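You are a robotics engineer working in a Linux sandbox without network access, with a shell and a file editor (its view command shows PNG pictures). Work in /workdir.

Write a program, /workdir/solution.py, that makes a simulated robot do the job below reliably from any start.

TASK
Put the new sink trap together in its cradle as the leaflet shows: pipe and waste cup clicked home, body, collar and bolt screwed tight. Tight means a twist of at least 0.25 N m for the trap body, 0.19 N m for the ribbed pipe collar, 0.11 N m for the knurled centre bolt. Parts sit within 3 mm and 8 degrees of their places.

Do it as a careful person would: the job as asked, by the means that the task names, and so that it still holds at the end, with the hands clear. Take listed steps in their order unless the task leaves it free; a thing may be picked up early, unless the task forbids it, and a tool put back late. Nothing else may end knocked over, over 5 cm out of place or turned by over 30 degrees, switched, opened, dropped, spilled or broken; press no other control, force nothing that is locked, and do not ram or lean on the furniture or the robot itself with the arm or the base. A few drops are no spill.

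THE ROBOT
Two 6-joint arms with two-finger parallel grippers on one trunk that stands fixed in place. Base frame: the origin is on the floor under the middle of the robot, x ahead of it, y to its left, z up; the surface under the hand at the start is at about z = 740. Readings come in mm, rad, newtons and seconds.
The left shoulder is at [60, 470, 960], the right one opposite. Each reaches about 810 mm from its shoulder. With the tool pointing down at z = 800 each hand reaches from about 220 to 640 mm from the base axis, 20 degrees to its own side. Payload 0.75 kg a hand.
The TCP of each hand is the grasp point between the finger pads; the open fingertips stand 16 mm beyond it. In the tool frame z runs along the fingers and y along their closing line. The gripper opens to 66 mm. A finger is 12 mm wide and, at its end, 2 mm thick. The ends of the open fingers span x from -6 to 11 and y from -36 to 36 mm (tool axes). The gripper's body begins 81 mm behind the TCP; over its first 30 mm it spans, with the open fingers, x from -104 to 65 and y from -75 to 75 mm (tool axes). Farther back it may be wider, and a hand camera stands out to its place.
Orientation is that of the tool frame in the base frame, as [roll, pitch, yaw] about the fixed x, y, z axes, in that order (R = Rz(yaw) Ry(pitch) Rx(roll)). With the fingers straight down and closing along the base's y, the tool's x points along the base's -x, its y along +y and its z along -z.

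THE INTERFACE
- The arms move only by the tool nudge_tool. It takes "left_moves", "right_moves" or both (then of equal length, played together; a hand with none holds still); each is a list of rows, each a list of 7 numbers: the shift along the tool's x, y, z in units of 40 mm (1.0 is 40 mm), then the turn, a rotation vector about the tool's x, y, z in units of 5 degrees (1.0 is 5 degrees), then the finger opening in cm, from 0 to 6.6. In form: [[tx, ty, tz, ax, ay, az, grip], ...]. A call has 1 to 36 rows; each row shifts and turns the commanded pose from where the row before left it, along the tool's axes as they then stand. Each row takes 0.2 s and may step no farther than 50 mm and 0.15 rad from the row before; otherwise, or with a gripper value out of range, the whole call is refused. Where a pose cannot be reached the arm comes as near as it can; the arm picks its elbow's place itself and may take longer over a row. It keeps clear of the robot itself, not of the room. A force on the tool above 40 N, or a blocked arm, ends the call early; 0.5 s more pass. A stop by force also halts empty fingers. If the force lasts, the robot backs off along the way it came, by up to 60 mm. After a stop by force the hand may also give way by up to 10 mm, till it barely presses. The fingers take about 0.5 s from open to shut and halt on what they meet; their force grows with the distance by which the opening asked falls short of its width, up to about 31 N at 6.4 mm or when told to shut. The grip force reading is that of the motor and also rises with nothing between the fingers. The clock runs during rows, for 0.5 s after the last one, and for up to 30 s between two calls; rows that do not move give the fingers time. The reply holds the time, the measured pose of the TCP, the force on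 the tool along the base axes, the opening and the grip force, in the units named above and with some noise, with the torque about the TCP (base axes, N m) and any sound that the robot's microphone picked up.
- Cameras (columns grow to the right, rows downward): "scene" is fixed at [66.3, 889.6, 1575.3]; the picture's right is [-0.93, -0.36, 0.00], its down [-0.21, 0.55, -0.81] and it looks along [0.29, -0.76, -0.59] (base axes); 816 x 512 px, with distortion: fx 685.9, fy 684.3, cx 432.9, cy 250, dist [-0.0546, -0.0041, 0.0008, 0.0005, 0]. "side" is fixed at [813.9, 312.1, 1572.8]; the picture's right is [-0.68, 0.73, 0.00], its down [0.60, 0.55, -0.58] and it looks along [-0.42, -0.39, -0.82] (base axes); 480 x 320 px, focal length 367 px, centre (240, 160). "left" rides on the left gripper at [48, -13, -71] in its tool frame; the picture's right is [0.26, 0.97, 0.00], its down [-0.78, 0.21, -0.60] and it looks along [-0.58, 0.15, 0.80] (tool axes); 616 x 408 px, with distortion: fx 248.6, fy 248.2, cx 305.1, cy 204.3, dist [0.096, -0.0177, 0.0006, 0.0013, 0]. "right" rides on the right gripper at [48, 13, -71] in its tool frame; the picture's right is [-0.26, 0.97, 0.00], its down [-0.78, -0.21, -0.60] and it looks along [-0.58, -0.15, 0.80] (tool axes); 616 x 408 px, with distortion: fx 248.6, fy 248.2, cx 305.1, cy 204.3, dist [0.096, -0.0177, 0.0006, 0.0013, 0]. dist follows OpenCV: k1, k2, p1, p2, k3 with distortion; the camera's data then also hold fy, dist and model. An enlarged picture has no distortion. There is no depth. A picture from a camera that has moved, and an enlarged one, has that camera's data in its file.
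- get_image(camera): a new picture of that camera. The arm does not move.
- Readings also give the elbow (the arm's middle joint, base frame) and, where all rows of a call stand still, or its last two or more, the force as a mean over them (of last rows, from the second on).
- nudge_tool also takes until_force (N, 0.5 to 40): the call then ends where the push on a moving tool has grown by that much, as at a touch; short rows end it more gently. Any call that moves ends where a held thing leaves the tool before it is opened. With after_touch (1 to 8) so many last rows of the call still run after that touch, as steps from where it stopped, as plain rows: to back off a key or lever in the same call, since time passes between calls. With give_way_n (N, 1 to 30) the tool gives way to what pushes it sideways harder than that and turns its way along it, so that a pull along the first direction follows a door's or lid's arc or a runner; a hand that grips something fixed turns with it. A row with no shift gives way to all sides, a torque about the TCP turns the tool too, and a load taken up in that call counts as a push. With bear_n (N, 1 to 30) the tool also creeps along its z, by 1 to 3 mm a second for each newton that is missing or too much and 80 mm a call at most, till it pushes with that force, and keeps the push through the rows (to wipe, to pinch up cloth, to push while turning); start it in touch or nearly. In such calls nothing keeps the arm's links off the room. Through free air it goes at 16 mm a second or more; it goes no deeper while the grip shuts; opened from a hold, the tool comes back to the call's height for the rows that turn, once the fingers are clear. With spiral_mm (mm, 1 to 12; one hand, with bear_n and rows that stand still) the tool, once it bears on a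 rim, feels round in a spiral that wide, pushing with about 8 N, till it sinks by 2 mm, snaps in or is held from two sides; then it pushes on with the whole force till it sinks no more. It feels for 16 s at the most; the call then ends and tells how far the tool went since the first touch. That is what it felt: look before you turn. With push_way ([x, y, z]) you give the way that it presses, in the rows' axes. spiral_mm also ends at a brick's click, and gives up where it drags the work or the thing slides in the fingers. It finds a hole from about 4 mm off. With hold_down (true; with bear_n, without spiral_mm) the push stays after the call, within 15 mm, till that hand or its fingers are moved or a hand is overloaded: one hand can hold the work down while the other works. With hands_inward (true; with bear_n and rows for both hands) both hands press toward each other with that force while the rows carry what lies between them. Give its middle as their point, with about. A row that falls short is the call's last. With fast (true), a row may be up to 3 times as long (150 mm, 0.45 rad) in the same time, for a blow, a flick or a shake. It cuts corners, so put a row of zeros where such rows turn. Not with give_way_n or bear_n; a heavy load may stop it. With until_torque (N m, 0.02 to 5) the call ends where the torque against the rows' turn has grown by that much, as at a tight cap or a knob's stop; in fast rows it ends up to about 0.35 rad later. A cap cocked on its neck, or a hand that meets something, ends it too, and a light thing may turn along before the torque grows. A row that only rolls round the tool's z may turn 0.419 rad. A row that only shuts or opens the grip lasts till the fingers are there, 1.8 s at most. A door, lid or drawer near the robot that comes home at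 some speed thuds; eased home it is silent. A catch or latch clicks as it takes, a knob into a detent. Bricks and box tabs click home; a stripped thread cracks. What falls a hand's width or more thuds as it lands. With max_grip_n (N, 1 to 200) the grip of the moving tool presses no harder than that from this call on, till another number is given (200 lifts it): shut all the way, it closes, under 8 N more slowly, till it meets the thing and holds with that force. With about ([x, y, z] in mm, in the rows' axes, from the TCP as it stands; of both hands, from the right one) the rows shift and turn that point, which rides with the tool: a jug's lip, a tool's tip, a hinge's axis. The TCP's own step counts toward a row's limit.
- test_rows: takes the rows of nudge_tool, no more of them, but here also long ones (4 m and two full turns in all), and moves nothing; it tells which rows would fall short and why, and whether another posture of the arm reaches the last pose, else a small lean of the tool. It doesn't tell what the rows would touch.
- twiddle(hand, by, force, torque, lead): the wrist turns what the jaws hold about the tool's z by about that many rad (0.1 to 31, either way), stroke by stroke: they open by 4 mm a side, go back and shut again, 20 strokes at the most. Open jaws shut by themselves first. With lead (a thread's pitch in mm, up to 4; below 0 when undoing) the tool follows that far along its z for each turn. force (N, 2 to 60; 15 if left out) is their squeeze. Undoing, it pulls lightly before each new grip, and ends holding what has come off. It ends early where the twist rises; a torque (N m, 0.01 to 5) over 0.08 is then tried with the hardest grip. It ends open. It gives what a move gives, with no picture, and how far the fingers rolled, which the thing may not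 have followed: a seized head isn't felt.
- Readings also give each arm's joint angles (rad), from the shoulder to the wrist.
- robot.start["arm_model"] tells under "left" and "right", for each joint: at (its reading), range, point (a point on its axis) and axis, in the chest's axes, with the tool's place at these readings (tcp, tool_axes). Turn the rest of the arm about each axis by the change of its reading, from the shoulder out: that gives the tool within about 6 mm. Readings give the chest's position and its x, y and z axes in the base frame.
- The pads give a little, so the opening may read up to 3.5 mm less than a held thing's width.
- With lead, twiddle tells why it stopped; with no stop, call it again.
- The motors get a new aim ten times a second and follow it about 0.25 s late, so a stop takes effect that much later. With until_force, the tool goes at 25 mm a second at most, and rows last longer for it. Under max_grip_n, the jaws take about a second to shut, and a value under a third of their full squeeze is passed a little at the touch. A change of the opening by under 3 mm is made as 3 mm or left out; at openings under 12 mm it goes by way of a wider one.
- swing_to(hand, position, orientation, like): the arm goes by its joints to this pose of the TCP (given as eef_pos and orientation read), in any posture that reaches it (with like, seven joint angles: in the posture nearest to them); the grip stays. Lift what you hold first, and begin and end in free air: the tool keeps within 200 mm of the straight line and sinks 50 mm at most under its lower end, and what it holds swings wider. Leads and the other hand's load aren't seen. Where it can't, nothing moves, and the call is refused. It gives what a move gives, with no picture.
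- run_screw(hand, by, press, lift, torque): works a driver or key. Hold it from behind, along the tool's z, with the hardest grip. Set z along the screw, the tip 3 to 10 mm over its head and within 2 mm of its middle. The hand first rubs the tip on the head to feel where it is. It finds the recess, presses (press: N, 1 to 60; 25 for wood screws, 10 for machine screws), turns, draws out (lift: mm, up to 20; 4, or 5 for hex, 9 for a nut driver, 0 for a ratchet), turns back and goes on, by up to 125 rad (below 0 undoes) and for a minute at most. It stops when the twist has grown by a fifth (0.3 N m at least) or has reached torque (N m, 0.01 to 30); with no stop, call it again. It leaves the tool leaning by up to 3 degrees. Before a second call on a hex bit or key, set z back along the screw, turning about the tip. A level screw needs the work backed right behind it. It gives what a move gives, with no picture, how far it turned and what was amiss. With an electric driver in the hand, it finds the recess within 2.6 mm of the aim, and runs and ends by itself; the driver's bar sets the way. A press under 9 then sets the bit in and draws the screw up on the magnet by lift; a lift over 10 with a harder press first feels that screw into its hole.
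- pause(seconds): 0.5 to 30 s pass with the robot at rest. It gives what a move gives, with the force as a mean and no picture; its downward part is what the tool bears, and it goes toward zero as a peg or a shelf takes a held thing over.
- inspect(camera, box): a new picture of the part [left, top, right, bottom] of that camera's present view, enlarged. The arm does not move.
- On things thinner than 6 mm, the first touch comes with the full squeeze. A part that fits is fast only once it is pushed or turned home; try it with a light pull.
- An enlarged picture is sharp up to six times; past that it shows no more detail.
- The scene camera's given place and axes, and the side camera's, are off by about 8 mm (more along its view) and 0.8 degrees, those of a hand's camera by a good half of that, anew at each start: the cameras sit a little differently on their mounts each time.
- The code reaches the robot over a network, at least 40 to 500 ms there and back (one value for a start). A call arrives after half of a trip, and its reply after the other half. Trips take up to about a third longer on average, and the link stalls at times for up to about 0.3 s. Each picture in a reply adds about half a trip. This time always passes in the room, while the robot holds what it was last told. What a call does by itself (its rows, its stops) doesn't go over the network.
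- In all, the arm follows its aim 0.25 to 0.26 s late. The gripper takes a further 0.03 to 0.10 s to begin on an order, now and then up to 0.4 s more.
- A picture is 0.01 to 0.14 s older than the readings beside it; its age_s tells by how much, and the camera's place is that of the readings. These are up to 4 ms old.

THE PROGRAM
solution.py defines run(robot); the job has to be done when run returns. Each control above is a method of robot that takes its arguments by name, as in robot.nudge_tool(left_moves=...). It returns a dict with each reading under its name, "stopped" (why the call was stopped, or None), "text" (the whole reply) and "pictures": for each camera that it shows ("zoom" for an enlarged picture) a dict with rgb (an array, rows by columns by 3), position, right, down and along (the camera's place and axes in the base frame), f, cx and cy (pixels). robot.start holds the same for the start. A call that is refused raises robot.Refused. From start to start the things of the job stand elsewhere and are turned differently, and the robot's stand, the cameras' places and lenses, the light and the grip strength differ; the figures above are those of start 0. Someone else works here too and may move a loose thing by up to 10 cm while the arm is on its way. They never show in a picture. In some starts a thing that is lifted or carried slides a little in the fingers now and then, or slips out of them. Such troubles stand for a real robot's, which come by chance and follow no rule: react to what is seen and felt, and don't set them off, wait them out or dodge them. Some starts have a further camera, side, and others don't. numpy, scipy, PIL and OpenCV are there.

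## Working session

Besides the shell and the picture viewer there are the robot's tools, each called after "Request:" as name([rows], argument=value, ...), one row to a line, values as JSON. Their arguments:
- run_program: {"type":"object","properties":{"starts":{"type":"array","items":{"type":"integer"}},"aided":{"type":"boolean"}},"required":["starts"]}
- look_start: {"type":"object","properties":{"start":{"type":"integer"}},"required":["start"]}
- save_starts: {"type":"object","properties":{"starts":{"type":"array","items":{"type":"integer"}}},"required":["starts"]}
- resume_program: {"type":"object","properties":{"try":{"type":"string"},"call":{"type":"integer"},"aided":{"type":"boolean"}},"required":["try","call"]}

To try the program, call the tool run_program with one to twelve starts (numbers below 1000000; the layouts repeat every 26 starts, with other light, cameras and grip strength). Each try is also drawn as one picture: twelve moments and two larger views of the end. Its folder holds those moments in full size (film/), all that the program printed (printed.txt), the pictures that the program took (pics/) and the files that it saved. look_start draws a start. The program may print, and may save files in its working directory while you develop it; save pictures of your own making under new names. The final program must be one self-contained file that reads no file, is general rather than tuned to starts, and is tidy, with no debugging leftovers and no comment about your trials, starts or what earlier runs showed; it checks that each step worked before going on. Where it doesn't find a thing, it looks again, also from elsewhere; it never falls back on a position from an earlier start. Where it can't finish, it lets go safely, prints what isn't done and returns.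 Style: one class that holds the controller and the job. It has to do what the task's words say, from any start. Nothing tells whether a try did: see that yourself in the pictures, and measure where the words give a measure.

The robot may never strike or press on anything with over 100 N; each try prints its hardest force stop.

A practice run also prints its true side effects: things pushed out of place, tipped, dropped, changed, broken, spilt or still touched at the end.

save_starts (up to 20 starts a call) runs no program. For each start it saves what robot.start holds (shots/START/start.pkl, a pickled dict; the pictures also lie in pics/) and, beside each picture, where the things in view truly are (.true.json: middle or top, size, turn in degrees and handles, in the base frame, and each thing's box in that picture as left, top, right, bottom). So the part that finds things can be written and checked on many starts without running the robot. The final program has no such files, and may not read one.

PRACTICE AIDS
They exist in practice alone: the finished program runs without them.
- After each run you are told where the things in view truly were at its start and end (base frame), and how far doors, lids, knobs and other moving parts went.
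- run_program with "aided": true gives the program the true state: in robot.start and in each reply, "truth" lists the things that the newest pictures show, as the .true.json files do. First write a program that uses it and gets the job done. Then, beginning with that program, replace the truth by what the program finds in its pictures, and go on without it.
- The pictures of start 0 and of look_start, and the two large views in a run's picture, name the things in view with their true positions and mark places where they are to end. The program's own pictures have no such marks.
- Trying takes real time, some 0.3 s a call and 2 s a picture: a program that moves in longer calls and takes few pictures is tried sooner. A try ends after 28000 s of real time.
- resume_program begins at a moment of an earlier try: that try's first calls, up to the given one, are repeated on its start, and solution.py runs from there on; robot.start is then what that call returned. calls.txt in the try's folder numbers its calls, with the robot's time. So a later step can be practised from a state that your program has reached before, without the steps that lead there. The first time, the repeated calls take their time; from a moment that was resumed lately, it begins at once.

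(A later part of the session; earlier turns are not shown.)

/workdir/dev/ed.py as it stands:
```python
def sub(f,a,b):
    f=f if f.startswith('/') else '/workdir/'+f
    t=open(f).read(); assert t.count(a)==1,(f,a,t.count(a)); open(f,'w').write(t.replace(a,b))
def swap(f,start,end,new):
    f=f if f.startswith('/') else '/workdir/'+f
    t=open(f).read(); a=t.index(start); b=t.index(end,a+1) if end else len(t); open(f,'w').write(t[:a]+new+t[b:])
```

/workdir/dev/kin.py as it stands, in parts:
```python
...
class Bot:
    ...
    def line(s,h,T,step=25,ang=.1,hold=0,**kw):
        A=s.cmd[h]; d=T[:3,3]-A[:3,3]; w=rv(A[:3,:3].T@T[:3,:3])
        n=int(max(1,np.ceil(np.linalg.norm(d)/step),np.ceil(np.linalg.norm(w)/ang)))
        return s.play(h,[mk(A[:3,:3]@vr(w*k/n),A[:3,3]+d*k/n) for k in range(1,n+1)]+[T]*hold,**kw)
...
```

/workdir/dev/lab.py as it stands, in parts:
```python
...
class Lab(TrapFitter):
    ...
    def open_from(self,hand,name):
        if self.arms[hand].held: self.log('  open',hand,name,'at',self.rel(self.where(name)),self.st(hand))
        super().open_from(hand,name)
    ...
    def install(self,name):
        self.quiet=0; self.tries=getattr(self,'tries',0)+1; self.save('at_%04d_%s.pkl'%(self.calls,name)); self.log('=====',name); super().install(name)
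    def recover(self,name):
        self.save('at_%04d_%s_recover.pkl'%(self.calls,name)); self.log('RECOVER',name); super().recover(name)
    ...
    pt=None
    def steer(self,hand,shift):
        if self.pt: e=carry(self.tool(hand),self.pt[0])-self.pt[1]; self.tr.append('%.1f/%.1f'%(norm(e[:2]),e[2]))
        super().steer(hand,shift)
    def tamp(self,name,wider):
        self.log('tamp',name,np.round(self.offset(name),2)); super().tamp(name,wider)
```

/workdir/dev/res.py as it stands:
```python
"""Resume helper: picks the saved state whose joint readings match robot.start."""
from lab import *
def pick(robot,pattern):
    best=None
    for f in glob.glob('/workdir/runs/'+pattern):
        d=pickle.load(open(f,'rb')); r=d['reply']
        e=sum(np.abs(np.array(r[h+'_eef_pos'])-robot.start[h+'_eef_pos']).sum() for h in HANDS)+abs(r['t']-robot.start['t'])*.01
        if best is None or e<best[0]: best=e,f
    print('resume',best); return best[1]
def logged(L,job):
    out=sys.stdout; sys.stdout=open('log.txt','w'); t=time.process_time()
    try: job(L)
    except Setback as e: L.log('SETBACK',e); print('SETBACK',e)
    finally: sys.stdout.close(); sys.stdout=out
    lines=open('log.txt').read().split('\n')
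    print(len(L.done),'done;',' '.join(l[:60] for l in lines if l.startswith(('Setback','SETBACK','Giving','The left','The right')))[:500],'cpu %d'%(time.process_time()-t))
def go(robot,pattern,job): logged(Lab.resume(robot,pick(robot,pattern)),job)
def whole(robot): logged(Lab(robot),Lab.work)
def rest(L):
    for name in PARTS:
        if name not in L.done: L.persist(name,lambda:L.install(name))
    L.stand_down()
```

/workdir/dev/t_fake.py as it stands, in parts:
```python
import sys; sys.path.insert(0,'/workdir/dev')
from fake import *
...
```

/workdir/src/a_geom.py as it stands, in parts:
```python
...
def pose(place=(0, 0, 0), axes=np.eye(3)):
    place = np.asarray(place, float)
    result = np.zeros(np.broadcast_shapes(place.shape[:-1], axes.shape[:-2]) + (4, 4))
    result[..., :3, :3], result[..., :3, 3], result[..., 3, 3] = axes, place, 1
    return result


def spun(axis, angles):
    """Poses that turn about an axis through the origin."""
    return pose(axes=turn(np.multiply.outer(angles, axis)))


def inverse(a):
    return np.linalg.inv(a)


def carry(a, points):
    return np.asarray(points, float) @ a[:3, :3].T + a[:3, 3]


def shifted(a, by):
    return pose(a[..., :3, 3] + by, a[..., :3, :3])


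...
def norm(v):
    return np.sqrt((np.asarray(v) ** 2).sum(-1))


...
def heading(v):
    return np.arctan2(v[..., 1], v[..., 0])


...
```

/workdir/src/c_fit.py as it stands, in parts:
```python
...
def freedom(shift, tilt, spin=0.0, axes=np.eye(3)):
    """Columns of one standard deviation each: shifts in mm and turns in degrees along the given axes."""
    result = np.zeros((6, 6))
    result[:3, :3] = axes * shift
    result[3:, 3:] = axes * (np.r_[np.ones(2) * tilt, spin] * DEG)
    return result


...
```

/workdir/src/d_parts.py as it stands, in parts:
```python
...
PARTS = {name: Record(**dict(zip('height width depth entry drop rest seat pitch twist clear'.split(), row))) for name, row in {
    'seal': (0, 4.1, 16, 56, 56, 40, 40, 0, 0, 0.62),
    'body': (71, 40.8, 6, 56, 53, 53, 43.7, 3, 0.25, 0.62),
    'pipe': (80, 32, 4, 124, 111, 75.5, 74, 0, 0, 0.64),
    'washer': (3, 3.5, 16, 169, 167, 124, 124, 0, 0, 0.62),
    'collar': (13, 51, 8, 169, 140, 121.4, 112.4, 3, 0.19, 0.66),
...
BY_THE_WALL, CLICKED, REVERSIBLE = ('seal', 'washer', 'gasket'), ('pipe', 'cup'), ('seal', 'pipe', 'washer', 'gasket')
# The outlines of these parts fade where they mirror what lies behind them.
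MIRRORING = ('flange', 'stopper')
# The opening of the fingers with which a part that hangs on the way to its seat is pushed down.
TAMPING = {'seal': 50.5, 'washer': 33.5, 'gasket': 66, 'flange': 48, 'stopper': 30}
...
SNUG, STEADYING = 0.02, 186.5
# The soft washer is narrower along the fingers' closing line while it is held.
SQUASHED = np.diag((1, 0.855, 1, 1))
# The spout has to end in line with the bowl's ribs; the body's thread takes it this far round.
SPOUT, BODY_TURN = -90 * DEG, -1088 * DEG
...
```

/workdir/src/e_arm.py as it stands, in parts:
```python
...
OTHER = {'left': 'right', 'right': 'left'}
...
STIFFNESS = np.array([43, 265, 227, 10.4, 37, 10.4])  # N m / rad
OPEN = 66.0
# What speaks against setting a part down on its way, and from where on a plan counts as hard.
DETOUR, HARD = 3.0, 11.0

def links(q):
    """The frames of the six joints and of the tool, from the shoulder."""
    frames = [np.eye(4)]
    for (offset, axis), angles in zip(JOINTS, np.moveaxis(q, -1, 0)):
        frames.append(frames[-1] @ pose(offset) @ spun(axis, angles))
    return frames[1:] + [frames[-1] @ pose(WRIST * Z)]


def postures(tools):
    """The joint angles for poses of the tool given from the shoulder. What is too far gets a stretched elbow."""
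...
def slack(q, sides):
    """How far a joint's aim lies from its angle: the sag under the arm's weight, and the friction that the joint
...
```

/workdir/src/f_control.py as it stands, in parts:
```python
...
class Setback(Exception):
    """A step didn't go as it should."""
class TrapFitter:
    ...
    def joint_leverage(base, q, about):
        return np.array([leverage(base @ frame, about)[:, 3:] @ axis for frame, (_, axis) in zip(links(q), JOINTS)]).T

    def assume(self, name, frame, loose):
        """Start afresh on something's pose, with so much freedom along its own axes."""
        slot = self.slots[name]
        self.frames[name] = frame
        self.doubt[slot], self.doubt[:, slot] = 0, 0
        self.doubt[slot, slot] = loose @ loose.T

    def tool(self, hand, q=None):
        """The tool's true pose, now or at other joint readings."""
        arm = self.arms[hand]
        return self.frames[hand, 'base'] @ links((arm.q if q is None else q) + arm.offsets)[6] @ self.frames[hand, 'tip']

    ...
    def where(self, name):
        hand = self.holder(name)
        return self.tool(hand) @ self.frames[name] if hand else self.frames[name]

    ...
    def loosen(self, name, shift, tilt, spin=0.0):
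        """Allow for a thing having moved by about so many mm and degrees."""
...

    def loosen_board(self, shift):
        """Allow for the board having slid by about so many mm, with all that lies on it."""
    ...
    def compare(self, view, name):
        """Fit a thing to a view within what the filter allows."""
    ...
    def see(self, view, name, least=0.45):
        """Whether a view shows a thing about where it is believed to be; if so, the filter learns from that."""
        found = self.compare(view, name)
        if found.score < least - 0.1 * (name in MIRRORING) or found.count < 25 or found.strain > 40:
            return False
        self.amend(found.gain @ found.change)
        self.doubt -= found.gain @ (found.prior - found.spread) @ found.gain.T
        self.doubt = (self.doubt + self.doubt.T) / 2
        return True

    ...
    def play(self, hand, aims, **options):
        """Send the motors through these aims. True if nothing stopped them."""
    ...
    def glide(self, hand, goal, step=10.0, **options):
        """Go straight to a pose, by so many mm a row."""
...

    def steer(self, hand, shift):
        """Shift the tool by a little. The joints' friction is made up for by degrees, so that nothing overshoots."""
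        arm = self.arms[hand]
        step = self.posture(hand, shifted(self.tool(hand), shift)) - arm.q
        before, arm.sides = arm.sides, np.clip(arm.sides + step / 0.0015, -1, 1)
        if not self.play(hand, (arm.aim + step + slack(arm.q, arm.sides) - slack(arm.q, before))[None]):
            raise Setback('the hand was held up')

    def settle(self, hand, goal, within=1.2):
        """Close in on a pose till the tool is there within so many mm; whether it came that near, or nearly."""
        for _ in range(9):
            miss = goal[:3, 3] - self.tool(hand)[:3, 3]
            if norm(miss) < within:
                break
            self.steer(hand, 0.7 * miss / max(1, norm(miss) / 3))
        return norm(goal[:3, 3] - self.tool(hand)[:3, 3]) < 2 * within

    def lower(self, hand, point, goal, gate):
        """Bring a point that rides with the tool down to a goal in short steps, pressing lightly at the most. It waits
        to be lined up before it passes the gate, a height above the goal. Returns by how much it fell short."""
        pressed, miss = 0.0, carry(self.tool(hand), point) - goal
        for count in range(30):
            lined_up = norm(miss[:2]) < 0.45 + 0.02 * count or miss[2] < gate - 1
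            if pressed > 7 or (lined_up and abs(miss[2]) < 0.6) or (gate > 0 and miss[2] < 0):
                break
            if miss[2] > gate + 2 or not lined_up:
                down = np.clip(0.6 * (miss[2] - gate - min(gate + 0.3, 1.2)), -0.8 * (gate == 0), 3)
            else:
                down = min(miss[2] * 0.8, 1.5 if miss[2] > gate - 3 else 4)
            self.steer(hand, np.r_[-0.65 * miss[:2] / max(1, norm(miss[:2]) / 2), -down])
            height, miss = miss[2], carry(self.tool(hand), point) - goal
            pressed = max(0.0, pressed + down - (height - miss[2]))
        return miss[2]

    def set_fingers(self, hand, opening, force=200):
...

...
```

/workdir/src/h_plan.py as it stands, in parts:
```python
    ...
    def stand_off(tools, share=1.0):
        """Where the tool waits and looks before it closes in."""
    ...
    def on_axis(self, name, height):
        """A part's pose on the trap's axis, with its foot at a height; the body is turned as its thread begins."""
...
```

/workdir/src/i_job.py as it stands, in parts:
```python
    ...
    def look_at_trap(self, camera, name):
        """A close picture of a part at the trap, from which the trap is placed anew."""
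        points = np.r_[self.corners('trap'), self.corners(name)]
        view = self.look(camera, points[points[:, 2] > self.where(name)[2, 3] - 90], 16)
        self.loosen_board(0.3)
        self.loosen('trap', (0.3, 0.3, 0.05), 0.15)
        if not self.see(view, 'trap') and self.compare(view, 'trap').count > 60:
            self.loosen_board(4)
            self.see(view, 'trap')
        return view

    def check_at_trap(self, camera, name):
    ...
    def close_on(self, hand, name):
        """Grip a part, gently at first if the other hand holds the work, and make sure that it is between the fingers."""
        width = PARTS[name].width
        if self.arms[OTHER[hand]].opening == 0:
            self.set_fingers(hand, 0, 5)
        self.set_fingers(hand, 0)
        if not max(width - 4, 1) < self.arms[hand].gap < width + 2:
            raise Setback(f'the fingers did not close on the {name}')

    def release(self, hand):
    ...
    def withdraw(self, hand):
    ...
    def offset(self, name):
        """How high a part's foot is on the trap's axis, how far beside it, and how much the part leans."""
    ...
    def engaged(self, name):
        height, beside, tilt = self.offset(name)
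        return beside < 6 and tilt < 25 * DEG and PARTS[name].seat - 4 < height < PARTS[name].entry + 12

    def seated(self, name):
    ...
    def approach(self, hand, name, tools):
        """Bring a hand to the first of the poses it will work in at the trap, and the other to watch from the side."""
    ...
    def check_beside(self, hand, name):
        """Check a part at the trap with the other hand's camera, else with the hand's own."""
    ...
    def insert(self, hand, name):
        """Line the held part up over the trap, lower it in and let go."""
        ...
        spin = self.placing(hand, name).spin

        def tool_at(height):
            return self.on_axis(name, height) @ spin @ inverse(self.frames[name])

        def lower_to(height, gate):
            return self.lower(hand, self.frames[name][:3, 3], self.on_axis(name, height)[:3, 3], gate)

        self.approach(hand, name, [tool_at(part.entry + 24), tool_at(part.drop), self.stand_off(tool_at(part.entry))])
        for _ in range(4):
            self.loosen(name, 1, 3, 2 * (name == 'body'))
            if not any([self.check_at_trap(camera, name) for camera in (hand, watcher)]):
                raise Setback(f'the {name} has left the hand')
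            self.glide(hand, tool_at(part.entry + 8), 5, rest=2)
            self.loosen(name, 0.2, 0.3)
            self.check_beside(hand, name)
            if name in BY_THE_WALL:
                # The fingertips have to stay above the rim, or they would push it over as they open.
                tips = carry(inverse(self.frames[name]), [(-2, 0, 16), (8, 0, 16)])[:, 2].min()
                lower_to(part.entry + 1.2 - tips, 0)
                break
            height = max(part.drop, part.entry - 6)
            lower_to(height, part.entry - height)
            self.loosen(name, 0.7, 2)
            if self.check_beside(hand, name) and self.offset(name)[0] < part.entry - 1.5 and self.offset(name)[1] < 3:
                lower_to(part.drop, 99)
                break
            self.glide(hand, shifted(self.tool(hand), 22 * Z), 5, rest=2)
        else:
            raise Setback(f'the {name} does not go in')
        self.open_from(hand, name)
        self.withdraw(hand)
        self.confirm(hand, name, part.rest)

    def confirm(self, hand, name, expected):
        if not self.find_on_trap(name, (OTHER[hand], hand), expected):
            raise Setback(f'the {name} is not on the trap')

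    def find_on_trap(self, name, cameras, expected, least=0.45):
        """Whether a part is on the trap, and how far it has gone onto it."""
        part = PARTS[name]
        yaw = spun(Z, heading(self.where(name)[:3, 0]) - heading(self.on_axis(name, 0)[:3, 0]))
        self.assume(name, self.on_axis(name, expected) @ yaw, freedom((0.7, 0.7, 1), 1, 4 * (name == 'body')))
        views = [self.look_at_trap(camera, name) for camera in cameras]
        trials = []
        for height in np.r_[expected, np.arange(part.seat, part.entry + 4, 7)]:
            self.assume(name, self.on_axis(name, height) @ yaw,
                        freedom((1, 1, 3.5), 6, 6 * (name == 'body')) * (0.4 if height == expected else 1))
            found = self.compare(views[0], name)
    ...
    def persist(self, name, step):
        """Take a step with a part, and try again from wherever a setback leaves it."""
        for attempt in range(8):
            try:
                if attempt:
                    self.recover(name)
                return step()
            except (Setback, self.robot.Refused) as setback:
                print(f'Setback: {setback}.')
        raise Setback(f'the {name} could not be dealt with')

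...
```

```bash
cd /workdir; cat dev/ed.py; cat > /tmp/e.py <<'EOF'
import sys; sys.path.insert(0,'/workdir/dev')
from ed import *
F='/workdir/src/f_control.py'; I='/workdir/src/i_job.py'; D='/workdir/src/d_parts.py'; E='/workdir/src/e_arm.py'
swap(F,'    def steer(self','    def settle(self','''    def steer(self, hand, shift, point=(0, 0, 0)):
        """Shift a point that rides with the tool by a little. Small turns reach the motors only coarsely, so the aim
        is merely shifted, by the nudge that does it best with each joint sticking till its friction is overcome."""
        arm, q = self.arms[hand], self.arms[hand].q
        aimed, friction = links(arm.aim)[6], slack(q, 1) - slack(q, 0)
        rates = inverse(self.joint_leverage(np.eye(4), arm.aim, aimed[:3, 3]))[:, :3] @ aimed[:3, :3]
        effects = self.joint_leverage(self.frames[hand, 'base'], q + arm.offsets, carry(self.tool(hand), point))[:3]
        pulls = arm.sides * friction + NUDGES @ rates.T
        moves = (pulls - np.clip(pulls, -friction, friction)) @ effects.T
        best = (norm(moves - shift) ** 2 + 0.015 * norm(NUDGES) ** 2).argmin()
        if not self.play(hand, postures(aimed @ pose(NUDGES[best]))[None]):
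            raise Setback('the hand was held up')
        step = arm.q - q
        arm.sides = np.where(np.abs(step) > 0.0015, np.sign(step), np.clip((pulls[best] - step) / friction, -1, 1))

''')
sub(F,"self.steer(hand, np.r_[-0.65 * miss[:2] / max(1, norm(miss[:2]) / 2), -down])","self.steer(hand, np.r_[-0.8 * miss[:2] / max(1, norm(miss[:2]) / 2), -down], point)")
sub(F,"self.steer(hand, 0.7 * miss / max(1, norm(miss) / 3))","self.steer(hand, 0.8 * miss / max(1, norm(miss) / 3))")
sub(F,"least - 0.1 * (name in MIRRORING)","least - FAINT.get(name, 0)")
sub(E,"OPEN = 66.0\n","OPEN = 66.0\nNUDGES = np.stack(np.meshgrid(*[np.arange(-20, 21) * 0.4] * 3), -1).reshape(-1, 3)\n")
swap(D,"# The outlines of these parts fade","# The opening of the fingers","""# White parts fade before a pale table, and chrome where it mirrors what lies behind it, so they may rate this much lower.
FAINT = {'body': 0.14, 'collar': 0.1, 'cup': 0.1, 'flange': 0.1, 'stopper': 0.1}
""")
swap(D,"# The soft washer is narrower","# The spout has to end","""# The soft washer is held lightly (N), and is still somewhat narrower along the fingers' closing line.
SOFT_GRIP, SQUASHED = 1.5, np.diag((1, 0.945, 1, 1))
""")
sub(I,"""        if not self.see(view, 'trap') and self.compare(view, 'trap').count > 60:
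            self.loosen_board(4)
            self.see(view, 'trap')
""","""        if not self.see(view, 'trap'):
            doubt = self.doubt.copy()
            self.loosen_board(4)
            self.loosen('trap', (0, 0, 2), 0)
            if not self.see(view, 'trap', 0.6):
                self.doubt = doubt
""")
sub(I,"""        self.set_fingers(hand, 0)
        if not max(width""","""        self.set_fingers(hand, 0)
        if name == 'washer':
            self.set_fingers(hand, 0, SOFT_GRIP)
        if not max(width""")
sub(I,"""        height, beside, tilt = self.offset(name)
        return beside < 6 and tilt < 25 * DEG and PARTS[name].seat - 4 < height < PARTS[name].entry + 12
""","""        \"\"\"Whether a part is so far on its way that it only needs pushing or turning.\"\"\"
        (height, beside, tilt), part = self.offset(name), PARTS[name]
        return beside < 6 and tilt < 25 * DEG and part.seat - 4 < height < part.entry + (-7 if name == 'washer' else 12)
""")
swap(I,"        self.approach(hand, name, [tool_at(part.entry + 24)","    def tamp(self",'''        self.approach(hand, name, [tool_at(part.entry + 24), tool_at(part.drop), self.stand_off(tool_at(part.entry))])
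        for attempt in range(4):
            self.loosen(name, 1, 3, 2 * (name == 'body'))
            if not any([self.check_at_trap(camera, name) for camera in (hand, watcher)]):
                raise Setback(f'the {name} has left the hand')
            self.glide(hand, tool_at(part.entry + (4 if attempt else 8)), 5, rest=2)
            self.loosen(name, 0.2, 0.3)
            self.check_beside(hand, name)
            if name in BY_THE_WALL:
                # The fingertips have to stay above the rim, or they would push it over as they open.
                tips = carry(inverse(self.frames[name]), [(-2, 0, 16), (8, 0, 16)])[:, 2].min()
                lower_to(part.entry + 1.2 - tips, 0)
                break
            height = max(part.drop, part.entry - 6)
            lower_to(height, part.entry - height)
            self.loosen(name, 0.7, 2)
            if self.check_beside(hand, name) and self.offset(name)[0] < part.entry - 1.5 and self.offset(name)[1] < 3:
                lower_to(part.drop, 99)
                break
            self.glide(hand, shifted(self.tool(hand), 3 * Z), 5, rest=2)
        else:
            raise Setback(f'the {name} does not go in')
        self.open_from(hand, name)
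        self.withdraw(hand)
        self.confirm(hand, name, part.rest)

    def confirm(self, hand, name, expected):
        if not (self.find_on_trap(name, (OTHER[hand], hand), expected) and self.engaged(name)):
            raise Setback(f'the {name} is not on its way to its seat')

    def find_on_trap(self, name, cameras, expected, least=0.45):
        """Whether a part is to be seen on the trap, at the height expected or at any other, or askew."""
        part, spin = PARTS[name], 3 * (name == 'body')
        yaw = spun(Z, heading(self.where(name)[:3, 0]) - heading(self.on_axis(name, 0)[:3, 0]))
        self.assume(name, self.on_axis(name, expected) @ yaw, freedom((0.7, 0.7, 1), 1, spin))
        views, trials = [self.look_at_trap(camera, name) for camera in cameras], []
        for height, slackness in [(expected, 0.4), *itertools.product(np.arange(part.seat, part.entry + 4, 7), [1]),
                                  (part.entry, 2.5), (part.rest + 5, 2.5)]:
            self.assume(name, self.on_axis(name, height) @ yaw, freedom((1, 1, 3.5), 6, 2 * spin) * slackness)
            found = self.compare(views[0], name)
            self.assume(name, found.pose, freedom(0.7, 1.5, spin) * max(slackness, 1))
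            trials.append(((found.score + self.compare(views[1], name).score) / 2 - 0.03 * slackness, found.pose))
            if trials[-1][0] > part.clear - 0.03:
                break
        self.assume(name, max(trials, key=lambda trial: trial[0])[1], freedom(0.7, 1.5, spin))
        return any([self.see(view, name, least) for view in views])

''')
sub(I,"""                if attempt:
                    self.recover(name)
                return step()
""","""                if attempt:
                    self.recover(name)
                    if name not in self.frames:
                        break
                return step()
""")
sub('/workdir/dev/lab.py',"def steer(self,hand,shift):","def steer(self,hand,shift,*a):")
sub('/workdir/dev/lab.py',"super().steer(hand,shift)","super().steer(hand,shift,*a)")
EOF
python /tmp/e.py; grep -n MIRRORING src/* dev/*.py; ls runs/061_start10[47]/*washer*; cat > solution.py <<'EOF'
import sys; sys.path.insert(0,'/workdir/dev')
from res import *
def job(L): L.persist('washer',lambda:L.install('washer'))
def run(robot): go(robot,'061_start*/at_*_washer.pkl',job)
EOF
```

```text
def sub(f,a,b):
    f=f if f.startswith('/') else '/workdir/'+f
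    t=open(f).read(); assert t.count(a)==1,(f,a,t.count(a)); open(f,'w').write(t.replace(a,b))
def swap(f,start,end,new):
    f=f if f.startswith('/') else '/workdir/'+f
    t=open(f).read(); a=t.index(start); b=t.index(end,a+1) if end else len(t); open(f,'w').write(t[:a]+new+t[b:])
runs/061_start104/at_0282_washer.pkl
runs/061_start104/at_0331_washer_recover.pkl
runs/061_start104/at_0421_washer.pkl
runs/061_start104/at_0421_washer_recover.pkl
runs/061_start104/at_0505_washer.pkl
runs/061_start104/at_0505_washer_recover.pkl
runs/061_start104/at_0589_washer.pkl
runs/061_start104/at_0589_washer_recover.pkl
runs/061_start104/at_0673_washer.pkl
runs/061_start104/at_0673_washer_recover.pkl
runs/061_start104/at_0757_washer.pkl
runs/061_start104/at_0757_washer_recover.pkl
runs/061_start104/at_0841_washer.pkl
runs/061_start104/at_0841_washer_recover.pkl
runs/061_start104/at_0925_washer.pkl
runs/061_start107/at_0245_washer.pkl
runs/061_start107/at_0275_washer_recover.pkl
runs/061_start107/at_0365_washer.pkl
runs/061_start107/at_0365_washer_recover.pkl
runs/061_start107/at_0449_washer.pkl
runs/061_start107/at_0449_washer_recover.pkl
runs/061_start107/at_0533_washer.pkl
runs/061_start107/at_0533_washer_recover.pkl
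runs/061_start107/at_0617_washer.pkl
runs/061_start107/at_0617_washer_recover.pkl
runs/061_start107/at_0701_washer.pkl
runs/061_start107/at_0701_washer_recover.pkl
runs/061_start107/at_0785_washer.pkl
runs/061_start107/at_0785_washer_recover.pkl
runs/061_start107/at_0869_washer.pkl
```

Request:
resume_program(try="061_start107", call=245)

```text
start 107: the program ran to its end; ended at 479 s after 29 calls; force stops 0; side effects: none; picture: runs/067_start107/film.png
truly, at the start (base frame, mm): red bowl seal middle [400.0, 135.0, 761.0], turned -90.0 degrees; blue pipe washer middle [535.0, 155.0, 762.0], turned -90.0 degrees; black waste gasket middle [395.0, -180.0, 761.0], turned -90.0 degrees; waste flange middle [511.0, -244.0, 757.0], turned -7.0 degrees; domed stopper middle [593.0, -302.0, 761.0], turned 28.0 degrees; trap body middle [463.0, 331.0, 790.0], turned 76.0 degrees; tail pipe middle [564.0, 322.0, 797.0], turned -147.0 degrees; ribbed pipe collar middle [306.0, -230.0, 759.0], turned 129.0 degrees; waste cup middle [418.0, -274.0, 773.0], turned 117.0 degrees; knurled centre bolt middle [616.0, -15.0, 770.0], turned 104.0 degrees; teal trap board middle [480.0, -5.0, 755.0], turned -90.0 degrees; trap bowl middle [525.0, -5.0, 778.0], turned -90.0 degrees
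truly, at the end (base frame, mm): red bowl seal middle [525.0, -5.0, 792.0], turned -144.0 degrees; blue pipe washer middle [525.0, -5.0, 877.0], turned -135.0 degrees; black waste gasket middle [395.0, -180.0, 761.0], turned -90.0 degrees; waste flange middle [511.0, -244.0, 757.0], turned -7.0 degrees; domed stopper middle [593.0, -302.0, 761.0], turned 28.0 degrees; trap body middle [524.0, -20.0, 834.0], turned -91.0 degrees; tail pipe middle [525.0, -5.0, 872.0], turned -131.0 degrees; ribbed pipe collar middle [305.0, -230.0, 759.0], turned 129.0 degrees; waste cup middle [418.0, -274.0, 773.0], turned 117.0 degrees; knurled centre bolt middle [616.0, -15.0, 770.0], turned 104.0 degrees; trap bowl middle [525.0, -5.0, 778.0], turned -92.0 degrees; teal trap board middle [480.0, -5.0, 755.0], turned -90.0 degrees; leaflet middle [815.0, -17.0, 873.0], turned -102.0 degrees
resume (np.float64(0.6090000000000567), '/workdir/runs/061_start107/at_0245_washer.pkl')
4 done;  cpu 3
```

```bash
cd /workdir; cat runs/067_start107/log.txt | cut -c1-230
```

```text
 245   437 ===== washer
 245   437 plan washer (False,) {} left 3.1 t35
 247   444   see washer left 0.67 n166 st0.6 at [ 10.7 159.2   9.1] tilt [-0.3 -0. ]  #100
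 249   447   see washer left 0.73 n158 st0.4 at [ 10.7 159.2   9.2] tilt [-0.4 -0. ]  #101
 250   449   settle True  [-0.3 -0.6 -0.4] 0.4deg
 252   452   shut left washer gap 3.0 gf 4 F [-3.0, 3.4, 1.9] Tz -0.06 tcp [  8.6 139.5  29.8]
 254   453   see washer left 0.84 n110 st1.8 at [ 11.9 156.8  38. ] tilt [-0.7  0.8]  #102
 257   462   see trap left 0.64 n291 st0.8 at [-0.2 -1.  -0.1] tilt [-0.2 -0.1] yaw 0.2 #103
 257   462   see washer left 0.86 n112 st0.2 at [ -2.3  -1.1 189.3] tilt [ 0.7 -0.3]  #104
 258   462   see trap right 0.67 n329 st0.4 at [-0.3 -1.  -0.1] tilt [-0.2 -0. ] yaw 0.2 #105
 258   462   see washer right 0.90 n90 st3.3 at [ -3.   -0.6 189.8] tilt [ 1.  -0.1]  #106
 260   465   see trap right 0.68 n277 st0.2 at [-0.2 -1.1 -0.1] tilt [-0.2 -0.1] yaw 0.2 #107
 260   465   see washer right 0.90 n98 st0.6 at [ -1.6  -0.1 173.5] tilt [ 0.3 -0.3]  #108
 269   474   lower gate 0.0: 1.4/7.3 0.7/5.9 0.6/4.0 0.3/2.4 0.4/0.9 0.3/1.0 0.3/0.9 0.4/0.9 0.3/0.8 -> 0.4/0.4 F [4.1, -3.2, 1.3] gap 3.0
 269   474   open left washer at [ -1.   -1.5 166.7] gap 3.0 gf 4 F [4.1, -3.2, 1.3] Tz 0.02 tcp [-16.3 -12.  188.2]
 273   478   see trap right 0.75 n242 st0.8 at [-0.1 -1.  -0.1] tilt [-0.2  0. ] yaw 0.2 #109
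 274   478   see trap left 0.70 n235 st2.1 at [-0.3 -1.1 -0.1] tilt [-0.3 -0. ] yaw 0.2 #110
 274   478   see washer right 0.88 n58 st0.1 at [ -0.5  -0.7 124. ] tilt [-0.  -0.4]  #111
 274   478   see washer left 0.76 n76 st4.8 at [ -0.7  -0.6 123.9] tilt [-0.4 -0.2]  #112
 274   478 join washer [123.99   0.55   0.  ]
```

```bash
cd /workdir && wc -l src/*.py && cat solution.py && cat dev/res.py && ls runs | tail -12
```

```text
    98 src/a_geom.py
   248 src/b_vision.py
   183 src/c_fit.py
   101 src/d_parts.py
   128 src/e_arm.py
   422 src/f_control.py
   150 src/g_job.py
   130 src/h_plan.py
   476 src/i_job.py
  1936 total
import sys; sys.path.insert(0,'/workdir/dev')
from res import *
def job(L): L.persist('washer',lambda:L.install('washer'))
def run(robot): go(robot,'061_start*/at_*_washer.pkl',job)
"""Resume helper: picks the saved state whose joint readings match robot.start."""
from lab import *
def pick(robot,pattern):
    best=None
    for f in glob.glob('/workdir/runs/'+pattern):
        d=pickle.load(open(f,'rb')); r=d['reply']
        e=sum(np.abs(np.array(r[h+'_eef_pos'])-robot.start[h+'_eef_pos']).sum() for h in HANDS)+abs(r['t']-robot.start['t'])*.01
        if best is None or e<best[0]: best=e,f
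    print('resume',best); return best[1]
def logged(L,job):
    out=sys.stdout; sys.stdout=open('log.txt','w'); t=time.process_time()
    try: job(L)
    except Setback as e: L.log('SETBACK',e); print('SETBACK',e)
    finally: sys.stdout.close(); sys.stdout=out
    lines=open('log.txt').read().split('\n')
    print(len(L.done),'done;',' '.join(l[:60] for l in lines if l.startswith(('Setback','SETBACK','Giving','The left','The right')))[:500],'cpu %d'%(time.process_time()-t))
def go(robot,pattern,job): logged(Lab.resume(robot,pick(robot,pattern)),job)
def whole(robot): logged(Lab(robot),Lab.work)
def rest(L):
    for name in PARTS:
        if name not in L.done: L.persist(name,lambda:L.install(name))
    L.stand_down()
059_start10
060_start10
061_start104
061_start105
061_start107
061_start121
062_start107
063_start0
064_start0
065_start0
066_start0
067_start107
```

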